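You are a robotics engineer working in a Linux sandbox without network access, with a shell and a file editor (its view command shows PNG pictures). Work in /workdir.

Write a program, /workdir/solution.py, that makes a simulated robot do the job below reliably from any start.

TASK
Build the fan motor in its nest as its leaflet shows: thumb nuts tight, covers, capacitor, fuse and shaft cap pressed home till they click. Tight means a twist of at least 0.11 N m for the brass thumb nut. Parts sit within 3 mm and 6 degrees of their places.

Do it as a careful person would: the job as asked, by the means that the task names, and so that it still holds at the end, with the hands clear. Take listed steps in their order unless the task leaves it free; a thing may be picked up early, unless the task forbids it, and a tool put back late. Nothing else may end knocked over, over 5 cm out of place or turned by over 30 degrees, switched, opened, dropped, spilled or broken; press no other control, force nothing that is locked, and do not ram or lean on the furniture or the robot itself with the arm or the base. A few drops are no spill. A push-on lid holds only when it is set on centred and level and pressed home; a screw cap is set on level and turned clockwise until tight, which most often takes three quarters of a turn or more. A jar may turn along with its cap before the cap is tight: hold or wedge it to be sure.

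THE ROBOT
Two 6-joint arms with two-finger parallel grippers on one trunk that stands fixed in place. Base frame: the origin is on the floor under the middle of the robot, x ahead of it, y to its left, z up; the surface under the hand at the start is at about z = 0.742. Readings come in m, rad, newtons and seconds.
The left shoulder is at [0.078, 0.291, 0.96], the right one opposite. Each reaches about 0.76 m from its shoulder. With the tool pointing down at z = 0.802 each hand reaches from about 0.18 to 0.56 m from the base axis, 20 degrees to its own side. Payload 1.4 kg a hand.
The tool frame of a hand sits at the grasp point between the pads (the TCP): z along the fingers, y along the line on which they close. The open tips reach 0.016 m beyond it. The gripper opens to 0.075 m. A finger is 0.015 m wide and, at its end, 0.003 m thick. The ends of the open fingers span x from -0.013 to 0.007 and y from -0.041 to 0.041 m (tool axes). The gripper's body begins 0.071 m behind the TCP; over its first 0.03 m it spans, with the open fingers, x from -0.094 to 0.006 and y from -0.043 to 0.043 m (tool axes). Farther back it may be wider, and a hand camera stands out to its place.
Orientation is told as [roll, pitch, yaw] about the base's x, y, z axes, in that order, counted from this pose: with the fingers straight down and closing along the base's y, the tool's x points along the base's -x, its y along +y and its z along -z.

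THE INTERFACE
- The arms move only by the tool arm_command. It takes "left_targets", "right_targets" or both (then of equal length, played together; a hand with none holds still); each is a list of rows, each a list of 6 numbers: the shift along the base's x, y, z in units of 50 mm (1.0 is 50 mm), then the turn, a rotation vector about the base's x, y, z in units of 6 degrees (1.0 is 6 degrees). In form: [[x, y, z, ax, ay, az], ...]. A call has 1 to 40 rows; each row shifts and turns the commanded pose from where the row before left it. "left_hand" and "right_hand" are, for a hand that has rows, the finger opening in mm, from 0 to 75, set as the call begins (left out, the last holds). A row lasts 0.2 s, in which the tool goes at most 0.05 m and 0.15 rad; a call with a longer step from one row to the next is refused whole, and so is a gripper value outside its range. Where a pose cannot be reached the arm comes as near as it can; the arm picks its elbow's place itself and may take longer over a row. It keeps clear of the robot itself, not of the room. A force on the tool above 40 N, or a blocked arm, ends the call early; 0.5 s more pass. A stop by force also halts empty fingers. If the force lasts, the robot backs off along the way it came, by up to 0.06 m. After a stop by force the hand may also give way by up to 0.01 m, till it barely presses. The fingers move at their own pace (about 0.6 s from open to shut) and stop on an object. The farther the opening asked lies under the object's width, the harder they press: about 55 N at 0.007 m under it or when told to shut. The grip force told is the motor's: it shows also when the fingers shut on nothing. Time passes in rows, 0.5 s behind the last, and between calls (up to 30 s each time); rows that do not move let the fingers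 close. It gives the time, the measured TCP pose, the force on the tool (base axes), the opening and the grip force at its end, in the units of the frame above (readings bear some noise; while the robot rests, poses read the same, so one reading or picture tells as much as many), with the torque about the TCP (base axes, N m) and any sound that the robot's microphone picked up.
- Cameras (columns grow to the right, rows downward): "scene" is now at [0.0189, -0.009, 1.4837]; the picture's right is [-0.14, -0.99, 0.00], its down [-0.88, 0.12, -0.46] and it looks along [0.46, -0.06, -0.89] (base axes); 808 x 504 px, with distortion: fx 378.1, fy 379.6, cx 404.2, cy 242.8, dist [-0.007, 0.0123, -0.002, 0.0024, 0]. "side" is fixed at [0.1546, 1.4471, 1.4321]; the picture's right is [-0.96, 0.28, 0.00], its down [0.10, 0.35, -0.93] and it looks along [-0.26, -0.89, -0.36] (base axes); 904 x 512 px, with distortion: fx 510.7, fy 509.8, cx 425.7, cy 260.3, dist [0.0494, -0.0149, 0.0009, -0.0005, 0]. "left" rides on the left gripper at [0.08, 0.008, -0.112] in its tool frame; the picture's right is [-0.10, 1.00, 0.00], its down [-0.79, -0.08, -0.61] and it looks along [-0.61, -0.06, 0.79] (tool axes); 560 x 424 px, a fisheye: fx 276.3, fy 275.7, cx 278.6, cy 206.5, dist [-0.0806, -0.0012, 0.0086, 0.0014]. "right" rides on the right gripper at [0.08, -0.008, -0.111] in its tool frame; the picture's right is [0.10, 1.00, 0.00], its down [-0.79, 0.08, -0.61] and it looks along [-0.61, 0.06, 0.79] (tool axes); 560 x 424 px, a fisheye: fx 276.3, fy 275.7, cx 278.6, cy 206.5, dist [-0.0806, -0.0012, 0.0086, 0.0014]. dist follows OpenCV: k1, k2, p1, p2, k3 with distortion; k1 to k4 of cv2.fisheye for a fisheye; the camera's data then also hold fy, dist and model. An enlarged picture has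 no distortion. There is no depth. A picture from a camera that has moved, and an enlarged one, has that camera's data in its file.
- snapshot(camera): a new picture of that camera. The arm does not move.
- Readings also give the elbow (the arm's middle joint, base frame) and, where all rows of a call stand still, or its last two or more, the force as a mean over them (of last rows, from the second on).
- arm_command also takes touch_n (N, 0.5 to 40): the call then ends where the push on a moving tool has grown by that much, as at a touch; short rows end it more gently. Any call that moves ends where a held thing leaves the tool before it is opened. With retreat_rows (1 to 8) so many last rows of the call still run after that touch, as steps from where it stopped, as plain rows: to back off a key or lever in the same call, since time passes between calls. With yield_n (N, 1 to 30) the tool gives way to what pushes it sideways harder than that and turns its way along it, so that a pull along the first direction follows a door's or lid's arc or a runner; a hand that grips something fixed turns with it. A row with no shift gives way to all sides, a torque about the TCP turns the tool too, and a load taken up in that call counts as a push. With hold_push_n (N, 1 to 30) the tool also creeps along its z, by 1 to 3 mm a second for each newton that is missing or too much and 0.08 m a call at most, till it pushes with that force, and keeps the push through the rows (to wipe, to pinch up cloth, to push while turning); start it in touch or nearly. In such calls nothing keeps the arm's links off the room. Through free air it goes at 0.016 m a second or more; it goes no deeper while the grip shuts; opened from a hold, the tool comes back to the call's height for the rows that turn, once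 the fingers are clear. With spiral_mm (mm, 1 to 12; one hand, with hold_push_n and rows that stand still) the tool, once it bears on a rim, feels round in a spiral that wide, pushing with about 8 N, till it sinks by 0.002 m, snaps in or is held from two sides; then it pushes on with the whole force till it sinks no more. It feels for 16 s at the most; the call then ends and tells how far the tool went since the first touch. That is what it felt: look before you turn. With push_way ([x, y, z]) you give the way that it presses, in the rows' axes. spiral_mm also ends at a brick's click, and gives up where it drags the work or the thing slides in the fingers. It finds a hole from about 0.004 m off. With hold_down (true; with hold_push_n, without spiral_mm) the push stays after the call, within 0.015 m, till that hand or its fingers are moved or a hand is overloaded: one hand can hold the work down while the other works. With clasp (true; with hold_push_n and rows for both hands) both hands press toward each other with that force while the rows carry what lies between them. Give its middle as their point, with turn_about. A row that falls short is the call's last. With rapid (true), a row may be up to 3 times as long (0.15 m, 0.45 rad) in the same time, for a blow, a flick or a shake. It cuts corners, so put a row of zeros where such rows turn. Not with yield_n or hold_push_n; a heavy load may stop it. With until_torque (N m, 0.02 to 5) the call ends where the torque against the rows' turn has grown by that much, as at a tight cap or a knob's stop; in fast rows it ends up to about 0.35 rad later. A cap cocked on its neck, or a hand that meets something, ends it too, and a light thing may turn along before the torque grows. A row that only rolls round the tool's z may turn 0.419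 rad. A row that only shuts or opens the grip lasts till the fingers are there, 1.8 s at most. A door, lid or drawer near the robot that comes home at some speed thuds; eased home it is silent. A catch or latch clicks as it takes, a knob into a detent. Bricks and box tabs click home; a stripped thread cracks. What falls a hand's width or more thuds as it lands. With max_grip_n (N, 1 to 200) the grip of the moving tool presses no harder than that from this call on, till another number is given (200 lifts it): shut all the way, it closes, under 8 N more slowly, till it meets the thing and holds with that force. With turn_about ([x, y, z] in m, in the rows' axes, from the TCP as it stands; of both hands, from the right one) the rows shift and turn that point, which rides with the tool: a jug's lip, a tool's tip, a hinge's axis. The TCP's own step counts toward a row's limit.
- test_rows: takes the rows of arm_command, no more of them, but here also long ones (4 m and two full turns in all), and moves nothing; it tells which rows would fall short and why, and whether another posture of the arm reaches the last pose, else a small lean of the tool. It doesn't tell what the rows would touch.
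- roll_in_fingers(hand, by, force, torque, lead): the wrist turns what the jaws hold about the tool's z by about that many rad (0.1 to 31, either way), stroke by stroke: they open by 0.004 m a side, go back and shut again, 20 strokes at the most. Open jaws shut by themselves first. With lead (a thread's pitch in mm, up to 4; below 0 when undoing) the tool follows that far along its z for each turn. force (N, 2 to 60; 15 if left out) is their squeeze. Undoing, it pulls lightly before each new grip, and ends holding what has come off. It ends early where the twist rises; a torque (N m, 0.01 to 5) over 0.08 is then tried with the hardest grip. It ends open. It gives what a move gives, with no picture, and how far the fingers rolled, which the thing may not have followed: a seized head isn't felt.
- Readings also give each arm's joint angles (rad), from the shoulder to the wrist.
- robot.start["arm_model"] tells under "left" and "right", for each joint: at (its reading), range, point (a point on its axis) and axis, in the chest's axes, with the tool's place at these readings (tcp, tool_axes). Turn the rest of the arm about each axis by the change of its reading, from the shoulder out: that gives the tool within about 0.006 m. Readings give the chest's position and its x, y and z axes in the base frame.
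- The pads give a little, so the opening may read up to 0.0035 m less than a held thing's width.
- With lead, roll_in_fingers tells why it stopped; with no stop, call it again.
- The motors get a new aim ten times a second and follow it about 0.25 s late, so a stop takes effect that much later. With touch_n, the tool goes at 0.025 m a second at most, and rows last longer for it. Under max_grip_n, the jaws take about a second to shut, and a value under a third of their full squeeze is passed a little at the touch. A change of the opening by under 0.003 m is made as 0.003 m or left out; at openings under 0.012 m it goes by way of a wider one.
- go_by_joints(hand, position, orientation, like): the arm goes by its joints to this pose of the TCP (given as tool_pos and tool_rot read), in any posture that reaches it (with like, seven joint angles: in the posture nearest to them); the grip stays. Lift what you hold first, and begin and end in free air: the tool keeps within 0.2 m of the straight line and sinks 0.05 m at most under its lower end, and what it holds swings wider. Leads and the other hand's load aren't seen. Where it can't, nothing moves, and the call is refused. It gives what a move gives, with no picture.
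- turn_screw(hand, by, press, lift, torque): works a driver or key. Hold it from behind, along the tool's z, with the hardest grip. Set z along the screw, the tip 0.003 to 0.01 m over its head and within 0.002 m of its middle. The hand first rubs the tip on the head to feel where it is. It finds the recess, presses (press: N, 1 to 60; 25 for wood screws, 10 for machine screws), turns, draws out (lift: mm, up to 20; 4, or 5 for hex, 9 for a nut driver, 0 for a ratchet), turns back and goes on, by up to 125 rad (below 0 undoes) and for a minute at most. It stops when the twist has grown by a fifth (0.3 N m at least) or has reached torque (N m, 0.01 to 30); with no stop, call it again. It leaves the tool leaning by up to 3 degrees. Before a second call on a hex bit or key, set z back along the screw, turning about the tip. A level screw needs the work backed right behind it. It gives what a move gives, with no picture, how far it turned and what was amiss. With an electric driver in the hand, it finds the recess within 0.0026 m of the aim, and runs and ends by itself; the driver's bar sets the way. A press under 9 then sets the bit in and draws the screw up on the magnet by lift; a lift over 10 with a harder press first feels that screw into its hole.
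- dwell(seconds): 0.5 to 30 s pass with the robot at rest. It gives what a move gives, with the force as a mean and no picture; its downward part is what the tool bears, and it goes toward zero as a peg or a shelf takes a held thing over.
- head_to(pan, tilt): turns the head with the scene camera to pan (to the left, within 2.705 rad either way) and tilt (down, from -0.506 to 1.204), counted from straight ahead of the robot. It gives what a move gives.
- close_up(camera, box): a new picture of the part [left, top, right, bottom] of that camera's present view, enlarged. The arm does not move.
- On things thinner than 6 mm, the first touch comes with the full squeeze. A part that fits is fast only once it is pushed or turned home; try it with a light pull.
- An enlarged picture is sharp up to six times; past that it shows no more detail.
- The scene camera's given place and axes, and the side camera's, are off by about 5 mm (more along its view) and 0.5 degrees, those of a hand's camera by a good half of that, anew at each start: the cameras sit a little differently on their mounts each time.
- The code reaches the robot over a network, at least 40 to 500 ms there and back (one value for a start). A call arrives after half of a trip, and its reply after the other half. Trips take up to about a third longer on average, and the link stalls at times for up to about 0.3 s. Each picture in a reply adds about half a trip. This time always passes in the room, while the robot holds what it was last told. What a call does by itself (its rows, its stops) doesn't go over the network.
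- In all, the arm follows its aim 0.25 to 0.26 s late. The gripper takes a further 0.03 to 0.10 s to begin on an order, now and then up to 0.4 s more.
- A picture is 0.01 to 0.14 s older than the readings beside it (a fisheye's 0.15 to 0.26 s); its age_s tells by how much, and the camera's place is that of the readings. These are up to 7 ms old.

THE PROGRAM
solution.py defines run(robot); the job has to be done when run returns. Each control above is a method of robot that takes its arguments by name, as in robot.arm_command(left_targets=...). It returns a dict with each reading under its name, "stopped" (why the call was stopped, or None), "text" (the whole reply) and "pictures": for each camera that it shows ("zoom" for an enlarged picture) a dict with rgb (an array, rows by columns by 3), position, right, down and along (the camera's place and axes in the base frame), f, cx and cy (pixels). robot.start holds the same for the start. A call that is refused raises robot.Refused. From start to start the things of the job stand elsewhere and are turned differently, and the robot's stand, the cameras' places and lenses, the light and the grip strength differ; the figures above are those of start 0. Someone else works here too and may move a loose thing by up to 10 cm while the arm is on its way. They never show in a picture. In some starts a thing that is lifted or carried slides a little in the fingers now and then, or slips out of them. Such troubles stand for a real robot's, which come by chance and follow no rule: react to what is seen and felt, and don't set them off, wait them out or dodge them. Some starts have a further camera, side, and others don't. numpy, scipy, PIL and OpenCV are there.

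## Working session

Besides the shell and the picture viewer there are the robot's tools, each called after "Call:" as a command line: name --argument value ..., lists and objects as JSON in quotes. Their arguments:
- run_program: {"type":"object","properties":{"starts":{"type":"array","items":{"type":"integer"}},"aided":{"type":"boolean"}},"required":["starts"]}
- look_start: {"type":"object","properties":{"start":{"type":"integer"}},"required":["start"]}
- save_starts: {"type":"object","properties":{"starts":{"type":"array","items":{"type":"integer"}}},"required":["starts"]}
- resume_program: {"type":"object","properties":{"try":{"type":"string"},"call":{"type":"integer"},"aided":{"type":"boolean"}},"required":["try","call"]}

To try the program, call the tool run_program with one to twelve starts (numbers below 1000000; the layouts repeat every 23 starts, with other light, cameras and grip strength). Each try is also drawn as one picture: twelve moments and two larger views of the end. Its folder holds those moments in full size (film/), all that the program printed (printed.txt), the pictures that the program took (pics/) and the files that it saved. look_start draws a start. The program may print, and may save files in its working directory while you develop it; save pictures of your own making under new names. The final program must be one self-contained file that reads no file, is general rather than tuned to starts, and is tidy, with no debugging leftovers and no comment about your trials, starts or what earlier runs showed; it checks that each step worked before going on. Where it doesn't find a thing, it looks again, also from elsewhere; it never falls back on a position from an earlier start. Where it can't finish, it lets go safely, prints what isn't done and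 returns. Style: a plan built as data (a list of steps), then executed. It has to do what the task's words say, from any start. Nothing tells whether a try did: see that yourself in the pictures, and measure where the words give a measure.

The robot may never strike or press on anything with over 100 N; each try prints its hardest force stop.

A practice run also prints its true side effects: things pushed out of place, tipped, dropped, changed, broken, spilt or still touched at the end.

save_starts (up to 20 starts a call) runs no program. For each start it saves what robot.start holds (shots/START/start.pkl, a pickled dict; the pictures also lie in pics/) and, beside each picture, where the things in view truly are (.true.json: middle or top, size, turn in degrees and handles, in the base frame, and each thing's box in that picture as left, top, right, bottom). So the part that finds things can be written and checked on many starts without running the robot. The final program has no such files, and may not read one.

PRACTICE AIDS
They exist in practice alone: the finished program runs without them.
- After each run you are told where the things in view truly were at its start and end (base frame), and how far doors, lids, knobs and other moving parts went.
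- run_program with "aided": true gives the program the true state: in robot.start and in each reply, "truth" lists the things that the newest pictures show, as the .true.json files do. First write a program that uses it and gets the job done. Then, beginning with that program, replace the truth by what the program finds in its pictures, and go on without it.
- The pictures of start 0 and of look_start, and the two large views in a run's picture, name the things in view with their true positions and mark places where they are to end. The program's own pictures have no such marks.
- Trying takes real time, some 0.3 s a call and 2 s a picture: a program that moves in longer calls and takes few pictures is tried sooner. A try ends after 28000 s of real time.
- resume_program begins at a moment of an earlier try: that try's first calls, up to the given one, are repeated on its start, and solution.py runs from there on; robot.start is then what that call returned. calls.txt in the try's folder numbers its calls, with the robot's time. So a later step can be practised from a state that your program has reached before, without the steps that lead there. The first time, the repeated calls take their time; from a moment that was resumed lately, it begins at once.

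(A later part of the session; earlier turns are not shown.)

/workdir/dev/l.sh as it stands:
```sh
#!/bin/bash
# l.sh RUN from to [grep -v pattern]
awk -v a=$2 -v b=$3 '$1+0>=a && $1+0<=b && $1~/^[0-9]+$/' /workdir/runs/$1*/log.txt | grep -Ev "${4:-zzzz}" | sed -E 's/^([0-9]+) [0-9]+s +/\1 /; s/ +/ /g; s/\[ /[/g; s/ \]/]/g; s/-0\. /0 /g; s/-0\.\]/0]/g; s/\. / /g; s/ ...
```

```bash
cd /workdir && for r in 55 80 26 59; do bash dev/s.sh 033_start$r | cut -c330-1500; done; awk '/STEP 14/{f=1} f' runs/033_start55/log.txt | sed -E 's/^([0-9]+) [0-9]+s +/\1 /; s/ +/ /g; s/\[ /[/g; s/ \]/]/g' | cut -c1-170 | head -60
```

```text
r; 11@293 press THUMB (snap); 12@308 spacer l24>24 l23>23rrrrrrrrrrrrrrrr; 13@378 gather; 14@378 stator l24>24 !387 the fingers did not close on the stator lost [] l24>24 !401 the fingers did not close on the stator lost [] l-26>64 !408 the stator is not where it was lost ['stator'] | end 413 949s

16>16r; 9@367 felt l-16>-16 [376 stop the held thing left th] l-16>-5 !383 the felt ring is not in the fingers l-5>-5* !385 the felt ring is not in the fingers l-6>-5* !387 the felt ring is not in the fingers l-6>-5* lost ['bush'] l-16>-16 l-16>-17r; 10@421 black l-20>-20 l-20>-19rrrrrrrr; 11@464 press THUMB (snap); 12@479 spacer l20>20 l20>20rrrr; 13@513 gather; 14@513 stator l24>24 !515 the stator is not where it was (thud, thud, thud) lost ['bush'] l24>24 !522 the stator is not where it was lost ['bush'] l24>24 !529 the stator is not where it was lost ['bush'] | end 534 1325s

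109 r10>10* OTHERWISE@112 l50>-40* l28>28 l28>30r (snap); 5@157 capacitor r10>10* r-38>52 r-37>53r (snap); 7@202 bush r16>16 r16>17r; 9@230 felt l56>56 !233 the felt ring is not where it was lost [] l56>56 !240 the felt ring is not where it was lost ['felt ring'] r-16>-16 [253 stop the held thing left th] r-17>-17r; 10@270 black r-20>-20 r-20>-21r; 11@295 press THUMB (snap); 12@310 spacer l32>32* l20>20 l20>20r; 13@357 gather; 14@357 stator l28>28 (thud) !359 the stator is not where it was lost ['stator', 'felt ring'] NONE NONE NONE NONE NONE !366 no grasp brings the stator to its place lost [] NONE NONE NONE NONE NONE !371 no grasp brings the stator to its place lost [] | end 375 1034s

elt l-16>-16 [244 stop the held thing left th] l-16>-17r; 10@261 black r56>56 r57>56r (snap); 12@295 spacer l16>16 l16>16r; 13@316 gather; 14@316 stator l24>24 !318 the stator is not where it was lost [] l24>24 (pop) !325 the stator is not where it was lost [] l24>24 [333 stop the force on the tool ] !334 stopped in row 8 (left hand): the force on the tool pas lost [] | end 339 1000s
378 ==== STEP 14 set the stator in
378 PLAN stator left pitch 24>24 final True cost 3.4 open 75 goal at [0. -0. 38.] tilt [0. -0.] yaw 0.0
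379 l travel.settle 30 tcp [352.8 223.1 825.] F [-0.6 0.5 0.1] w74.7 g0 
380 see stator ok sup 0.88 n241 d [-2.7 2.8 -0.1] [0.3 0.4 0.] at [-191.3 35.3 -0.1] tilt [0.3 0.1] yaw 69.1
381 l approach.settle 16 tcp [352.6 223.3 823.7] F [-0.4 -1.8 -1.] w74.7 g0 
382 see stator ok sup 0.88 n241 d [-0.1 -0.8 0.1] [0.1 0. -0.1] at [-191.1 35. -0.1] tilt [0.4 0.] yaw 69.1
383 l take.glide 10 tcp [367.8 224.7 801.2] F [-2.6 -1.6 8.3] w74.7 g0 
384 l take.grip 2 tcp [366.5 228.1 793.9] F [-0.8 0.1 0.7] w0.0 g38 
385 l take.let_go 2 tcp [367.4 227.4 794.2] F [0.7 -0.2 0.] w0.0 g39 
386 l let_go.grip 2 tcp [369.4 229.1 798.4] F [-2.6 1.2 4.2] w47.4 g0 
387 l let_go.glide 10 tcp [367.2 230.4 829.2] F [0.1 0.5 -0.9] w75.1 g0 
387 PRINT Trouble: the fingers did not close on the stator
388 l clear_hands.park 17 tcp [117.9 506.9 996.1] F [-0.3 -0.3 -2.1] w75.1 g0 
392 SURVEY lost []
392 PLAN stator left pitch 24>24 final True cost 3.4 open 75 goal at [-0. 0. 38.] tilt [0. 0.] yaw 0.0
393 l travel.settle 32 tcp [354.5 221. 824.3] F [-0.2 0.5 0.3] w75.1 g0 
394 see stator ok sup 0.86 n241 d [-2.6 2.3 -0.4] [0.3 0.4 0.] at [-189.3 34.2 -0.1] tilt [0.2 0.1] yaw 69.0
395 l approach.settle 16 tcp [354. 221.9 823.8] F [-0.4 -0.1 0.5] w75.1 g0 
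396 see stator ok sup 0.87 n241 d [-0.2 0.2 0.] [0.1 0.1 0.1] at [-189.3 34.3 -0.1] tilt [0.3 0.1] yaw 69.0
397 l take.glide 10 tcp [367.1 223.8 801.1] F [-3.4 -1.2 7.5] w74.7 g0 
398 l take.grip 2 tcp [368.1 226.4 794.5] F [-0.2 -0.7 0.7] w0.0 g39 
399 l take.let_go 2 tcp [368.5 226.1 794.9] F [-0.7 0.2 0.2] w0.0 g38 
400 l let_go.grip 2 tcp [367.9 227.8 797.7] F [-0.2 -1.3 3.6] w46.2 g0 
401 l let_go.glide 10 tcp [350.4 231. 816.8] F [-0.1 0.2 -7.] w46.6 g0 
401 PRINT Trouble: the fingers did not close on the stator
402 l clear_hands.park 17 tcp [117.7 512.1 986.1] F [1.4 0. -6.6] w46.6 g0 
406 SURVEY lost []
406 PLAN stator left pitch -26>64 final True cost 6.9 open 75 goal at [-0. -0. 38.] tilt [0. -0.] yaw -0.0
407 l travel.settle 29 tcp [420.3 476.6 812.9] F [-0.7 0.4 -5.8] w46.6 g0 
408 see stator NO sup 0.37 n117 d [-4.8 13.1 5.9] [1.1 -0.6 2.8] at [-249. 253. 40.1] tilt [-57.3 -0.3] yaw 0.1
408 see stator NO sup 0.44 n119 d [-2.1 16.7 9.5] [0.7 -0. 1.8] at [-249. 253. 40.1] tilt [-57.3 -0.3] yaw 0.1
408 PRINT Trouble: the stator is not where it was
409 l clear_hands.park 14 tcp [127.6 512.7 998.6] F [0.6 1.8 -4.8] w46.6 g0 
413 SURVEY lost ['stator']
```

```bash
cd /workdir && bash dev/l.sh 033_start59 308 320; for r in 28 63 25 27; do bash dev/s.sh 033_start$r; done
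```

```text
308 see nest ok sup 0.77 n461 d [-0.1 0 -0.2] [0.1 0.3 0] 
309 see spacer ok sup 0.75 n190 d [0.1 0 -0.1] [0.4 0.1 0] at [0 0.2 35.4] tilt [0.4 -0.3] yaw -0.1
309 see black cover ok sup 0.80 n454 d [-0.3 0.3 0.3] [0.2 0 0] at [-0.3 0 13.5] tilt [-0.1 -0.1] yaw 30.0
310 l lower.rub 16 at [-0.3 0 35] tilt [0.2 0] yaw 0.0 F [-0.5 1 3.3] w14.8 g52 
311 l do.let_go 2 tcp [501 112.2 797.6] F [-0.3 0.6 -0.5] w14.8 g52 
312 l let_go.grip 2 tcp [501.1 112 797.6] F [-1.6 0.3 -0.6] w21.7 g0 
313 l let_go.glide 8 tcp [499 113.2 814.6] F [-0.3 0.5 -0.8] w21.7 g0 
314 l inspect.settle 16 tcp [499.5 113.4 814.4] F [-0.2 0.1 -0.6] w21.7 g0 
315 see nest ok sup 0.78 n439 d [0.1 0.4 0] [0 0.2 0] 
316 see spacer ok sup 0.82 n234 d [-0.6 0.2 0.5] [-0.1 -0.4 0] at [-0.1 -0.1 35.7] tilt [-0.3 -0.2] yaw -0.0
316 ==== STEP 13 gather the parts behind the nest
316 ==== STEP 14 set the stator in
316 PLAN stator left pitch 24>24 final True cost 3.4 open 75 goal at [0 0 38] tilt [0 0] yaw 0.0
317 l travel.settle 28 tcp [362.1 236.6 847.5] F [-2.3 -0.3 11.8] w60.0 g0 
318 see stator NO sup 0.26 n201 d [-0.8 0.4 -3.5] [0.1 0.7 0.5] at [-190.1 -26.3 0] tilt [0 0] yaw 90.0
318 see stator NO sup 0.27 n202 d [-0.8 -0.2 -4.3] [0.2 1.3 -0.2] at [-190.1 -26.3 0] tilt [0 0] yaw 90.0
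318 PRINT Trouble: the stator is not where it was
319 l clear_hands.park 22 tcp [94.3 516.2 979.7] F [-0.2 0.7 -3.6] w60.0 g0 
# 033_start28
0@0 find lost ['bush']; 1@6 find; 2@15 find; 3@24 fuse r14>14* r-38>52* r4>4 r4>6rr (snap); 5@85 capacitor r46>-44* r8>8 OTHERWISE@105 NONE NONE NONE NONE NONE !105 no grasp brings the capacitor to its place lost ['bush'] r10>10* OTHERWISE@115 r29>28 OTHERWISE@117 r31>30* !119 the capacitor is not where it was lost [] r8>8 r8>7r (snap); 7@155 bush r16>16 r15>15r; 9@184 felt r-16>-16 [193 stop the held thing left th] r-17>-17r; 10@212 black r-20>-20 r-19>-20r; 11@232 press THUMB (snap); 12@247 spacer NONE r8>8 NONE l12>12 NONE l12>12 NONE l12>12 NONE l12>12 NONE l12>12 NONE l12>12 NONE l12>12 NONE l12>12 !378 the spacer was taken up too often lost ['bush'] NONE l12>12 NONE l12>12 NONE l12>12 NONE l12>12 NONE l12>12 NONE l12>12 NONE l12>12 NONE l12>12 NONE l12>12 !515 the spacer was taken up too often lost ['bush'] NONE l12>12 NONE l12>12 NONE l12>12 NONE l12>12 NONE l12>12 NONE l12>12 NONE l12>12 NONE l12>12 NONE l12>12 !650 the spacer was taken up too often lost ['bush'] | end 655 1685s
# 033_start63
0@0 find lost []; 1@6 find; 2@14 find; 3@23 fuse r26>26* l50>-40* OTHERWISE@44 l27>26* OTHERWISE@46 l50>-40* OTHERWISE@48 l27>26* OTHERWISE@50 l50>-40* OTHERWISE@52 l27>26* OTHERWISE@54 l50>-40* OTHERWISE@56 l27>26* OTHERWISE@58 !58 the fuse was taken up too often lost [] l50>-40* OTHERWISE@66 l27>26* OTHERWISE@68 l50>-40* OTHERWISE@70 l27>26* OTHERWISE@72 l50>-40* OTHERWISE@74 l27>26* OTHERWISE@76 l50>-40* OTHERWISE@78 l27>26* OTHERWISE@80 l50>-40* OTHERWISE@82 !82 the fuse was taken up too often lost [] l50>-40* OTHERWISE@90 l27>26* OTHERWISE@92 l50>-40* OTHERWISE@94 l27>26* OTHERWISE@96 l50>-40* OTHERWISE@98 l27>26* OTHERWISE@100 l50>-40*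 OTHERWISE@102 l27>26* OTHERWISE@104 l50>-40* OTHERWISE@106 !106 the fuse was taken up too often lost []; 5@111 capacitor l-2>-2* l-38>52* r24>24 r24>25rrrr; 6@178 press THUMB (snap); 7@193 bush r20>20 r21>21r; 8@222 press THUMB; 9@239 felt l56>56 [253 stop the held thing left th] l57>58r; 10@269 black r-20>-20 r-21>-20rr; 11@295 press THUMB (snap); 12@309 spacer NONE r12>12 NONE l12>12 NONE l12>12 NONE l12>12 NONE l12>12 NONE l12>12 NONE l12>12 NONE l12>12 NONE l12>12 !438 the spacer was taken up too often lost [] NONE l12>12 NONE l12>12 NONE l12>12 NONE l12>12 NONE l12>12 NONE l12>12 NONE l12>12 NONE l12>12 NONE l12>12 !568 the spacer was taken up too often lost [] NONE l12>12 NONE l12>12 NONE l12>12 [611 stop the held thing left th] !612 stopped in row 7 (left hand): the held thing left the t lost [] | end 617 1619s
# 033_start25
0@0 find lost []; 1@6 find; 2@14 find; 3@23 fuse r10>10* l-34>56 !45 the fuse is not where it was lost [] r14>14* l-34>56 OTHERWISE@68 r-38>52 OTHERWISE@74 l-34>56 l-35>53rrr (snap); 5@117 capacitor r2>2* r50>-40* OTHERWISE@138 r-2>-2* OTHERWISE@141 r50>-40* OTHERWISE@144 r2>2* OTHERWISE@147 r50>-40* OTHERWISE@150 r2>2* OTHERWISE@155 r50>-40* OTHERWISE@158 r2>2* OTHERWISE@163 !163 the capacitor was taken up too often lost [] r50>-40* OTHERWISE@171 r2>2* OTHERWISE@174 r50>-40* OTHERWISE@177 r2>2* OTHERWISE@180 r50>-40* OTHERWISE@183 r2>2* OTHERWISE@186 r50>-40* OTHERWISE@189 r2>2* OTHERWISE@192 r50>-40* OTHERWISE@195 !195 the capacitor was taken up too often lost [] r50>-40* OTHERWISE@203 r2>2* OTHERWISE@206 r50>-40* OTHERWISE@209 r2>2* OTHERWISE@212 r50>-40* OTHERWISE@215 r2>2* OTHERWISE@218 r50>-40* OTHERWISE@221 r2>2* OTHERWISE@224 r50>-40* OTHERWISE@227 !227 the capacitor was taken up too often lost []; 7@232 bush r16>16 r17>17r; 9@265 felt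 l56>56 [273 stop the held thing left th] l56>57r; 10@289 black r-20>-20 r-20>-20r; 11@319 press THUMB (snap); 12@335 spacer r24>24 r25>25r; 13@359 gather NONE NONE NONE r53>53 !361 the shaft cap is not where it was lost [] NONE NONE NONE r53>53 !369 the shaft cap is not where it was lost []; 14@374 stator r24>24 r24>24r^rr; 15@409 rotor r44>44 r44>44r^r^r^r^r^r^rr^r^r^r^r^r^r^r^r^r^r^r^r^r^r^r^r^ !522 the rotor does not go in r41>-46* lost [] r-34>56 !536 the rotor is not where it was lost ['rotor', 'shaft cap'] r-35>60 !545 the rotor is not where it was lost ['rotor'] | end 550 1810s
# 033_start27
0@0 find lost []; 1@6 find; 2@15 find; 3@24 fuse r34>34* !38 the fingers did not close on the fuse lost [] r46>-44* OTHERWISE@45 r48>-42* r10>10* r-38>52* r4>4 r4>3r (snap); 5@118 capacitor r2>2* !132 something is in the way where the capacitor was to be s !132 there is no place to put the capacitor !132 there is no place to put the capacitor !132 there is no place to put the capacitor lost [] r-154>-6* !137 a place is out of reach !137 there is no place to put the capacitor !137 there is no place to put the capacitor !137 there is no place to put the capacitor lost [] NONE NONE NONE NONE NONE !141 no grasp brings the capacitor to its place !141 there is no place to put the capacitor !141 there is no place to put the capacitor !141 there is no place to put the capacitor lost []; 7@145 bush r16>16 !154 the fingers did not close on the bush lost [] r16>16 !168 the fingers did not close on the bush lost [] r16>16 !180 the fingers did not close on the bush lost [] | end 185 538s
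```

```bash
cd /workdir && grep -E "marks|OTHERWISE" runs/033_start63/log.txt | head -12 | cut -c1-140; grep -E "marks" runs/033_start25/log.txt | head -16;  grep -E "marks" runs/033_start26/log.txt | head -12; sed -n '/def marked/,/def resting_fits/p' src/30_vision.py; cat dev/v.py
```

```text
25 93s    marks [1.899999976158142, 0.20000000298023224, -1.399999976158142, 0.30000001192092896] 
27 97s    marks [2.0999999046325684, 0.30000001192092896, -1.5, 0.20000000298023224] 
44 150s    marks [-1.899999976158142, 0.10000000149011612, 1.7999999523162842, -0.10000000149011612] FLIP
44 150s OTHERWISE fuse at [ -12.7 -190.5    6.7] tilt [51.4 25.2] yaw -1.4
46 158s    marks [-0.8999999761581421, 0.20000000298023224, 1.600000023841858, 0.30000001192092896] FLIP
46 158s OTHERWISE fuse at [  13.  -179.4    6.7] tilt [-50.9 -26.3] yaw -157.3
48 167s    marks [-0.30000001192092896, 0.20000000298023224, 0.800000011920929, 0.30000001192092896] FLIP
48 167s OTHERWISE fuse at [ -11.4 -191.7    6.4] tilt [50.7 26.6] yaw 28.2
50 178s    marks [-0.800000011920929, 0.5, 1.7000000476837158, -0.10000000149011612] FLIP
50 178s OTHERWISE fuse at [  12.5 -180.3    6.4] tilt [-51.1 -26. ] yaw -91.3
52 184s    marks [-0.6000000238418579, 0.10000000149011612, 1.399999976158142, -0.10000000149011612] FLIP
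52 184s OTHERWISE fuse at [ -11.1 -191.2    6. ] tilt [50.7 26.8] yaw 19.8
26 115s    marks [1.5, -0.8999999761581421, -1.0, 1.0] 
28 120s    marks [1.2999999523162842, 0.699999988079071, -1.2000000476837158, -0.10000000149011612] 
53 215s    marks [2.5, 0.10000000149011612, -1.399999976158142, 0.30000001192092896] 
68 265s    marks [0.5, -0.800000011920929, -0.10000000149011612, 1.2999999523162842] FLIP
72 284s    marks [1.899999976158142, 0.699999988079071, -1.5, -0.699999988079071] 
74 290s    marks [-0.0, 1.7000000476837158, -0.0, -0.4000000059604645] FLIP
78 309s    marks [1.5, -0.4000000059604645, 0.20000000298023224, 0.5] 
80 314s    marks [0.6000000238418579, 0.5, -0.10000000149011612, 0.4000000059604645] 
82 319s    marks [0.6000000238418579, 0.4000000059604645, 0.10000000149011612, 0.20000000298023224] 
120 417s    marks [2.700000047683716, -0.10000000149011612, -1.899999976158142, 0.30000001192092896] 
122 422s    marks [3.0, -0.20000000298023224, -1.100000023841858, -0.10000000149011612] 
138 471s    marks [-2.0999999046325684, -0.20000000298023224, 1.600000023841858, 0.4000000059604645] FLIP
141 486s    marks [1.399999976158142, 1.899999976158142, 2.5999999046325684, 0.0] FLIP
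144 499s    marks [-1.600000023841858, 0.10000000149011612, 1.7999999523162842, 0.20000000298023224] FLIP
147 514s    marks [1.5, 0.10000000149011612, 2.4000000953674316, -0.10000000149011612] FLIP
150 527s    marks [-0.699999988079071, -0.10000000149011612, 1.2000000476837158, 0.4000000059604645] FLIP
25 92s    marks [2.4000000953674316, 0.20000000298023224, -1.899999976158142, 0.20000000298023224] 
40 134s    marks [-0.8999999761581421, 0.20000000298023224, 0.30000001192092896, 0.0] FLIP
43 152s    marks [-1.7999999523162842, 0.699999988079071, 2.4000000953674316, -0.4000000059604645] FLIP
47 168s    marks [-0.8999999761581421, -0.10000000149011612, 0.699999988079071, 0.20000000298023224] FLIP
50 186s    marks [-1.5, 0.699999988079071, 2.700000047683716, -0.20000000298023224] FLIP
54 202s    marks [-0.699999988079071, 0.10000000149011612, 0.30000001192092896, 0.5] FLIP
57 220s    marks [1.7000000476837158, 2.299999952316284, -1.899999976158142, -2.299999952316284] 
59 225s    marks [1.899999976158142, 2.5, -0.5, -2.4000000953674316] 
74 269s    marks [0.30000001192092896, 1.7999999523162842, 0.0, -1.399999976158142] FLIP
77 288s    marks [2.5, 0.20000000298023224, -1.5, 0.4000000059604645] 
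91 326s    marks [2.4000000953674316, 0.20000000298023224, -1.600000023841858, 0.4000000059604645] 
93 330s    marks [2.299999952316284, 0.20000000298023224, -2.0, 0.30000001192092896] 
    def marked(self, kind, T):
        """How well the picture bears out the kind's marks, if it has this pose."""
        score = 0.0
        for mark in kind.marks:
            pairs = carry(T, mark.pairs * MM)
            if T[:3, :3] @ mark.normal @ unit(self.eye - pairs[0, 0]) > 0.15:
                a, b = self.sample(self.tones, self.project(pairs))[..., 0]
                score += mark.sign * np.log((np.percentile(np.abs(a - b) / (np.maximum(a, b) + 20), 82) + 0.01) / 0.27)
        return score

    def right_way_round(self, kind, T, margin=0.0):
        """Of the ways in which a marked thing could rest within the same outline, the one that its marks show."""
        ways = 4 if kind.square else 2
        turned = [T, *(T @ motion(np.r_[0, 0, 0, 2 * np.pi * k / ways, 0, 0], kind.middle) for k in range(1, ways))]
        return max(turned, key=lambda one: self.marked(kind, one) + margin * (one is T))

    def edges(self, bodies, others=(), gap=7):
        """Points and tangents of the visible edges of the bodies, some `gap` pixels apart."""
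        points, tangents = [np.zeros((0, 3))], [np.zeros((0, 3))]
        for solids, T in bodies:
            eye = carry(inverse(T), self.eye)
            for solid in solids:
                step = gap * max(np.linalg.norm(solid.middle - eye), 0.05) / self.f
                p, t = solid.edges(eye, min(step, max(4 * MM, solid.radius / 4)))
                points.append(carry(T, p))
                tangents.append(t @ T[:3, :3].T)
        points, tangents = np.vstack(points), np.vstack(tangents)
        seen = self.visible(points, [*bodies, *others])
        return points[seen], tangents[seen]

    def normals(self, points, tangents):
        pixels = self.project(points)
        along = unit(self.project(points + 1e-4 * tangents) - pixels)
        return pixels, along @ np.array([[0, 1], [-1, 0]])

    def crossings(self, pixels, normals, reach):
        """Offsets and weights of the picture's edges along each normal."""
        steps = np.arange(-reach - 2, reach + 3)
        along = normals @ np.array([[0, -1], [1, 0]])
        grid = (pixels[:, None, None] + steps[None, :, None, None] * normals[:, None, None]
                + np.array([-2.5, 0, 2.5])[None, None, :, None] * along[:, None, None])
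        strip = self.sample(self.tones, grid)
        profile = strip.mean(2)
        slope = np.linalg.norm(profile[:, 2:] - profile[:, :-2], axis=-1) / 2
        sideways = np.linalg.norm(strip[:, 2:-2, 2] - strip[:, 2:-2, 0], axis=-1) / 5
        left, mid, right = slope[:, :-2], slope[:, 1:-1], slope[:, 2:]
        peak = (mid > left) & (mid >= right)
        offsets = steps[2:-2] + np.where(peak, (right - left) / np.maximum(2 * (2 * mid - left - right), 1e-6), 0)
        weights = peak * mid ** 2 / (mid ** 2 + 3.0 ** 2 + (3 * sideways) ** 2) * (mid / (mid + 6)) ** 0.5
        return offsets, weights

    def response(self, shrink):
        """Edge strength in eight directions on a picture shrunk by a whole factor."""
        if shrink not in self.responses:
            w, h = self.size // shrink
            small = cv2.resize(self.tones[:h * shrink, :w * shrink], (w, h), interpolation=cv2.INTER_AREA)
            dx, dy = (cv2.Sobel(small, cv2.CV_32F, k, 1 - k) / 8 for k in (1, 0))
            xx, xy, yy = (dx * dx).sum(-1), (dx * dy).sum(-1), (dy * dy).sum(-1)
            c, s = np.cos(np.arange(8) * np.pi / 8), np.sin(np.arange(8) * np.pi / 8)
            maps = [(a * a * xx + 2 * a * b * xy + b * b * yy) / (xx + yy + 16) for a, b in zip(c, s)]
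            maps = [(m ** 3).astype(np.float32) for m in maps]
            self.responses[shrink] = [np.pad(m - 0.7 * cv2.blur(m, (9, 9)), self.RIM) for m in maps]
        return self.responses[shrink]

    def shifts(self, bodies, others, about, prior, reach, count=3):
        """The best few twists, pure shifts within reach, that lay the edges on the picture's; with scores."""
        points, tangents = self.edges(bodies, others, 8)
        if len(points) < 8:
            return [(0.0, np.zeros(6))]
        scale = np.median(self.depth(points)) / self.f
        shrink = int(np.clip(round(reach / scale / 16), 1, 5))
        r = min(int(reach / scale / shrink) + 1, self.RIM - 1)
        pixels, normals = self.normals(points, tangents)
        maps = self.response(shrink)
        bins = np.round(heading(normals.T) / (np.pi / 8)).astype(int) % 8
        score = np.zeros((2 * r + 1, 2 * r + 1), np.float32)
        for (u, v), b in zip(((pixels + 0.5) / shrink).astype(int) + self.RIM - r, bins):
            score += maps[b][v:v + 2 * r + 1, u:u + 2 * r + 1]
        rows, cols = np.nonzero(score == cv2.dilate(score, np.ones((5, 5))))
        order = np.argsort(-score[rows, cols])[:count]
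        ray = (about - self.eye) / self.depth(about)
        across = self.camera[:3, :2] - np.outer(self.camera[:3, 2], ray @ self.camera[:3, :2])
        blend = prior[:3, :3] @ across @ np.linalg.inv(across.T @ prior[:3, :3] @ across) * scale * shrink
        return [(score[v, u] / len(points) ** 0.7, np.r_[blend @ [u - r, v - r], 0, 0, 0])
                for v, u in zip(rows[order], cols[order]) if score[v, u] >= min(0.6 * score.max(), score.max())]

    def settle(self, bodies, others, about, prior, twist, widths):
        """Draws the bodies' edges onto the picture's, from a twist, with ever narrower windows."""
        information = np.linalg.inv(prior)
        for width in widths:
            start = motion(twist, about)
            points, tangents = self.edges([(s, start @ T) for s, T in bodies], others)
            if len(points) < 8:
                return Fit(np.eye(4), about, np.zeros((6, 6)), 0.0, 0)
            pixels, normals = self.normals(points, tangents)
            offsets, weights = self.crossings(pixels, normals, int(3 * width) + 2)
            local = (points - self.eye) @ self.camera[:3, :3]
            pull = np.c_[normals, -(normals * local[:, :2]).sum(1) / local[:, 2]] * self.f / local[:, 2:]
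            pull = pull @ self.camera[:3, :3].T
            rates = np.c_[pull, np.cross(points - about - twist[:3], pull)]
            step = np.zeros(6)
            for _ in range(5):
                match = weights * np.exp(-0.5 * ((offsets - (rates @ step)[:, None]) / width) ** 2)
                total = match.sum(1)
                trust = total / (total + 0.15) * min(1, 60 / len(points)) ** 0.5 / max(width, 1) ** 2
                aim = (match * offsets).sum(1) / np.maximum(total, 1e-9)
                gain = rates.T @ (rates * trust[:, None])
                step = np.linalg.solve(gain + information, rates.T @ (trust * aim) - information @ twist)
            twist = twist_of(motion(step, about + twist[:3]) @ start, about)
        return Fit(motion(twist, about), about, gain, float(np.minimum(total / 0.5, 1).mean()), len(points))

    def fit(self, bodies, others, about, prior, search=0.0):
        """The rigid motion, with covariance `prior` about a point, that fits the bodies to the picture."""
        starts = [np.zeros(6)]
        if search:
            ray, scored = unit(about - self.eye), []
            for way in (np.r_[ray, 0, 0, 0], np.r_[0, 0, 0, ray]):
                step = 1.3 * prior @ way / np.sqrt(way @ prior @ way)
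                starts += [step, -step]
            for start in starts:
                tried = [(solids, motion(start, about) @ T) for solids, T in bodies]
                scored += [(score, start + shift)
                           for score, shift in self.shifts(tried, others, about + start[:3], prior, search, 2)]
            starts = [start for _, start in sorted(scored, key=lambda one: -one[0])[:3]]
        fits = [self.settle(bodies, others, about, prior, start, (6, 4, 2.5, 1.6, 1.1)) for start in starts]
        return max(fits, key=lambda fit: fit.support * fit.count ** 0.3)

    def resting_fits(self, kind, pixel, others, attitudes, reach):
# contact sheet of look_N.jpg: v.py RUN n n n  (prefix r for raw)
import sys,cv2,glob,numpy as np
d=glob.glob(f'/workdir/runs/{sys.argv[1]}*')[0];S=int(sys.argv[2]);ims=[]
for n in sys.argv[3:]:
    if n[0]=='r':im=(255*(cv2.imread(f'{d}/raw_{n[1:]}.png')[::-1,::-1]/255.)**.75).astype(np.uint8)
    else:im=cv2.imread(f'{d}/look_{n}.jpg')
    im=cv2.resize(im,(S,S),interpolation=cv2.INTER_AREA);cv2.putText(im,n,(4,16),0,.55,(0,255,255),2);ims.append(im)
c=min(len(ims),1700//S)
while len(ims)%c:ims.append(ims[0]*0)
cv2.imwrite('/workdir/pics/a.png',np.vstack([np.hstack(ims[k:k+c]) for k in range(0,len(ims),c)]))
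```

```bash
cd /workdir && cat > dev/v2.py <<'E'
# contact sheet across runs: v2.py SIZE run:n run:rn ... (zoom factor with run:rn*2)
import sys,cv2,glob,numpy as np
S=int(sys.argv[1]);ims=[]
for a in sys.argv[2:]:
    run,n=a.split(':');z=1
    if '*' in n:n,z=n.split('*');z=float(z)
    d=sorted(glob.glob(f'/workdir/runs/*_start{run}' if '_' not in run else f'/workdir/runs/{run}'))[-1]
    if n[0]=='r':im=(255*(cv2.imread(f'{d}/raw_{n[1:]}.png')[::-1,::-1]/255.)**.75).astype(np.uint8)
    else:im=cv2.imread(f'{d}/look_{n}.jpg')
    h,w=im.shape[:2];im=im[int(h/2-h/2/z):int(h/2+h/2/z),int(w/2-w/2/z):int(w/2+w/2/z)]
    im=cv2.resize(im,(S,S),interpolation=cv2.INTER_AREA);cv2.putText(im,a,(4,16),0,.55,(0,255,255),2);ims.append(im)
c=min(len(ims),1700//S)
while len(ims)%c:ims.append(ims[0]*0)
cv2.imwrite('/workdir/pics/a.png',np.vstack([np.hstack(ims[k:k+c]) for k in range(0,len(ims),c)]))
E
python dev/v2.py 270 '63:r27*1.6' '63:r44*1.6' '63:r46*1.6' '25:r138*1.6' '25:r141*1.6' '25:r68*1.6' '25:r74*1.6' '26:r40*1.6' '26:r43*1.6' '26:r57*1.6' '26:r74*1.6' '25:r80*1.6'
```

```text
(no output)
```

View /workdir/pics/a.png

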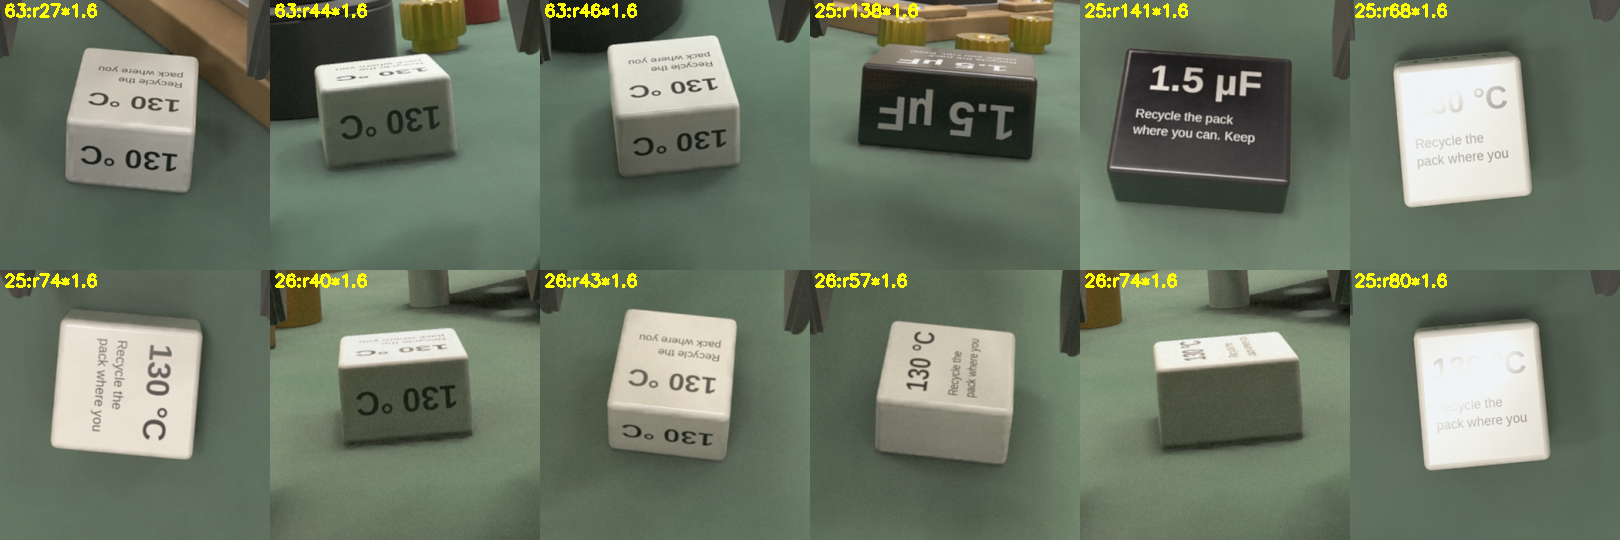

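```bash
cd /workdir && python dev/v2.py 330 26:233 25:45 25:361 28:119 80:383 80:215 28:105 27:45 25:536 27:130; bash dev/l.sh 033_start26 231 233; bash dev/l.sh 033_start25 43 45; bash dev/l.sh 033_start25 359 361;  bash dev/l.sh 033_start28 117 119
```

```text
231 r travel.park 28 tcp [103.8 -530.4 1005] F [0.3 -0.5 0.8] w21.6 g0 
232 l travel.settle 40 tcp [488.4 125.1 786.9] F [-0.2 -0.2 -0.2] w50.0 g0 
233 see felt ring NO sup 0.00 n0 d [0 0 0] [0 0 0] at [-158.2 34.7 0] tilt [0 0] yaw 90.3
233 see felt ring NO sup 0.00 n0 d [0 0 0] [0 0 0] at [-158.2 34.7 0] tilt [0 0] yaw 90.3
233 PRINT Trouble: the felt ring is not where it was
44 l travel.settle 56 tcp [361.8 -138.5 786.1] F [0 -2.3 -0.7] w36.1 g0 
45 see fuse NO sup 0.02 n128 d [-12.4 -12.2 2.3] [-0.8 -0.1 0.1] at [-8.4 -145.8 7] tilt [-24.2 -52] yaw -78.3
45 see fuse NO sup 0.01 n124 d [-15 -13.1 1.5] [-0.4 -0.1 -0.1] at [-8.4 -145.8 7] tilt [-24.2 -52] yaw -78.3
45 PRINT Trouble: the fuse is not where it was
359 see spacer ok sup 0.83 n236 d [0.2 -0.3 0.8] [-0.3 0.3 0] at [0.3 -0.1 36.2] tilt [0 0.4] yaw 30.0
359 ==== STEP 13 gather the parts behind the nest
359 PLAN shaft cap None
359 PLAN shaft cap None
359 PLAN shaft cap None
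359 PLAN shaft cap right pitch 53>53 final True cost 11.5 open 29 goal at [-86.3 -161.8 6.9] tilt [13.9 -55.6] yaw -76.3
360 r travel.settle 33 tcp [729.9 -158 785.5] F [-2.3 -1 0.6] w29.4 g0 
361 see shaft cap NO sup 0.00 n0 d [0 0 0] [0 0 0] at [286.5 97.4 6.9] tilt [-52.3 -23.4] yaw -156.3
361 see shaft cap NO sup 0.00 n0 d [0 0 0] [0 0 0] at [286.5 97.4 6.9] tilt [-52.3 -23.4] yaw -156.3
361 PRINT Trouble: the shaft cap is not where it was
117 see capacitor NO sup 0.31 n234 d [-12.2 8.7 3.9] [1.1 -0.2 -1] at [-303.1 92.2 -0.2] tilt [-0.2 -0.7] yaw -90.5
117 see capacitor NO sup 0.24 n191 d [-3.9 -14.3 3.6] [1.3 -0.6 2.5] at [-303.1 92.2 -0.2] tilt [-0.2 -0.7] yaw -90.5
117 OTHERWISE capacitor at [-341 118.5 10.9] tilt [57.1 4.5] yaw -171.6
117 PLAN capacitor right pitch 31>30 final False cost 13.4 open 52 goal at [312.8 -117.7 9] tilt [-37 -43.8] yaw 49.3
118 r travel.settle 34 tcp [516.1 12.6 790.9] F [-0.8 -0.3 0.7] w52.2 g0 
119 see capacitor NO sup 0.15 n159 d [6.8 8.6 14.6] [1.1 -1.6 -1.1] at [-341 118.5 10.9] tilt [57.1 4.5] yaw -171.6
119 see capacitor NO sup 0.15 n155 d [7 12.2 12.7] [0.7 -1.7 -1.3] at [-341 118.5 10.9] tilt [57.1 4.5] yaw -171.6
119 PRINT Trouble: the capacitor is not where it was[ WARN:0@0.023] global loadsave.cpp:275 findDecoder imread_('/workdir/runs/033_start80/look_383.jpg'): can't open/read file: check file path/integrity
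Traceback (most recent call last):
  File "/workdir/dev/v2.py", line 10, in <module>
    h,w=im.shape[:2];im=im[int(h/2-h/2/z):int(h/2+h/2/z),int(w/2-w/2/z):int(w/2+w/2/z)]
        ^^^^^^^^
AttributeError: 'NoneType' object has no attribute 'shape'
```

View /workdir/pics/a.png

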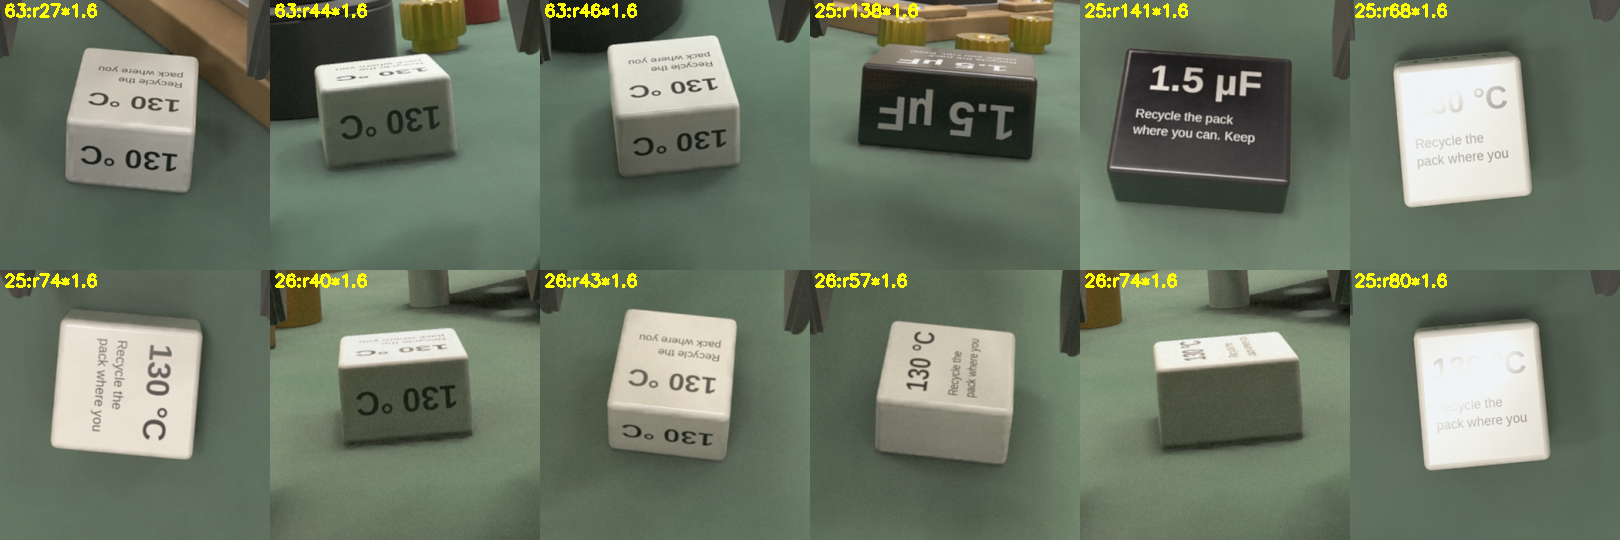

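```bash
cd /workdir && python dev/v2.py 330 26:233 25:45 25:361 28:119 28:117 80:215 28:105 27:45 25:536 27:130; bash dev/l.sh 033_start80 374 384;  bash dev/l.sh 033_start80 203 215
```

```text
374 l home_in.nudge 2 tcp [322.7 108.3 769.7] F [0.3 1.1 0.9] w49.7 g0 
375 l home_in.nudge 2 tcp [323.1 107.8 769.3] F [0.3 -1.1 0.2] w49.7 g0 
376 STOPPED stopped in row 1 (left hand): the held thing left the tool; the commanded pose is now the measured one
377 l take.grip 2 tcp [324.4 106.4 769.8] F [-0.1 0.2 -0.4] w32.6 g1 
378 l take.settle 20 at [-33.1 -160.8 37.2] tilt [-0.4 0.2] yaw 90.5 F [0.2 -1 -0.2] w32.4 g0 
379 see felt ring NO sup 0.11 n433 d [-1.4 3.3 -2] [0.1 1 0.1] at [-33.1 -160.8 37.2] tilt [-0.4 0.2] yaw 90.5
379 see felt ring ok sup 0.63 n423 d [0 -0.1 -0.2] [-0.4 0.2 0.5] at [-41.2 -166.4 13.1] tilt [7.8 7.4] yaw 90.9
379 PLAN felt ring left pitch -16>-5 final True cost 3.8 open 39 goal at [0 0 23] tilt [0 0] yaw 30.0
380 l travel.settle 40 at [-0.1 0.2 47.7] tilt [-0.1 -0.1] yaw 29.8 F [0.3 -0.1 0] w32.4 g0 
381 see nest ok sup 0.81 n463 d [-0.2 1.6 0.1] [0.1 -0.1 -0.1] 
382 see felt ring NO sup 0.03 n461 d [-0.7 -0.5 0.5] [1.5 -0.8 0.5] at [1.5 0.4 47.6] tilt [-0.2 -0.1] yaw 29.8
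383 l run.glide 2 at [1.5 0.1 47.5] tilt [-0.2 0] yaw 29.7 F [-1 0.8 -1] w32.4 g0 
383 PRINT Trouble: the felt ring is not in the fingers
383 PLAN felt ring left pitch -5>-5 final False cost 0.2 open 39 goal at [63.6 -174.7 0] tilt [0 0] yaw 104.7
384 l travel.settle 37 at [62.1 -175.6 16.9] tilt [0.3 0.3] yaw 104.6 F [0.1 0.8 -0.3] w32.4 g0 
203 l press.push 3 at [2.2 3 22.1] tilt [-0.3 -0.9] yaw 59.8 F [-1.2 0.5 4.5] w14.6 g54 
204 l press.push 3 at [1.4 3.1 21.8] tilt [-0.2 -0.8] yaw 59.9 F [0 -0.2 8] w14.6 g54 
205 l press.push 3 at [1.1 2.5 20.9] tilt [-0.1 -0.7] yaw 59.9 F [0.1 0.6 15.2] w14.6 g54 
206 l press.push 3 at [2.2 1.6 20.4] tilt [0 -0.7] yaw 59.7 F [0.1 0.9 17.2] w14.6 g54 
207 l press.push 3 at [0.7 1.7 19.6] tilt [-0.1 -0.5] yaw 59.9 F [-2.6 0.7 20.5] w14.6 g54 
208 l press.push 3 at [0.6 0.2 18.6] tilt [0.4 0] yaw 59.8 F [-1.6 1.5 23.5] w14.6 g54 
209 l press.push 4 at [1.2 4.4 22.9] tilt [-0.3 -0.7] yaw 59.9 F [0.8 -0.8 3.8] w14.6 g54 
210 l do.let_go 2 tcp [487.2 73.3 792.1] F [-1.9 0 -0.9] w14.6 g54 
211 l let_go.grip 2 tcp [487.5 73.7 791.9] F [-0.9 0.4 -0.7] w21.5 g0 
212 l let_go.glide 8 tcp [487.3 72.8 812.4] F [0.9 -1.4 -0.7] w21.5 g0 
213 l inspect.settle 16 tcp [489.1 72.8 812.6] F [-1.2 0 -0.4] w21.5 g0 
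214 see nest ok sup 0.76 n490 d [0.4 0.3 -0.1] [0.1 0 -0.1] 
215 see bush NO sup 0.21 n174 d [0.3 0.8 -2.2] [-3.1 -1 0] at [0 0 13] tilt [0 0] yaw 60.0
215 see bush NO sup 0.24 n189 d [-1.5 4.5 2.6] [-3.5 -10.4 0.5] at [0 0 13] tilt [0 0] yaw 60.0
215 PRINT Trouble: the bush is not in its seat
```

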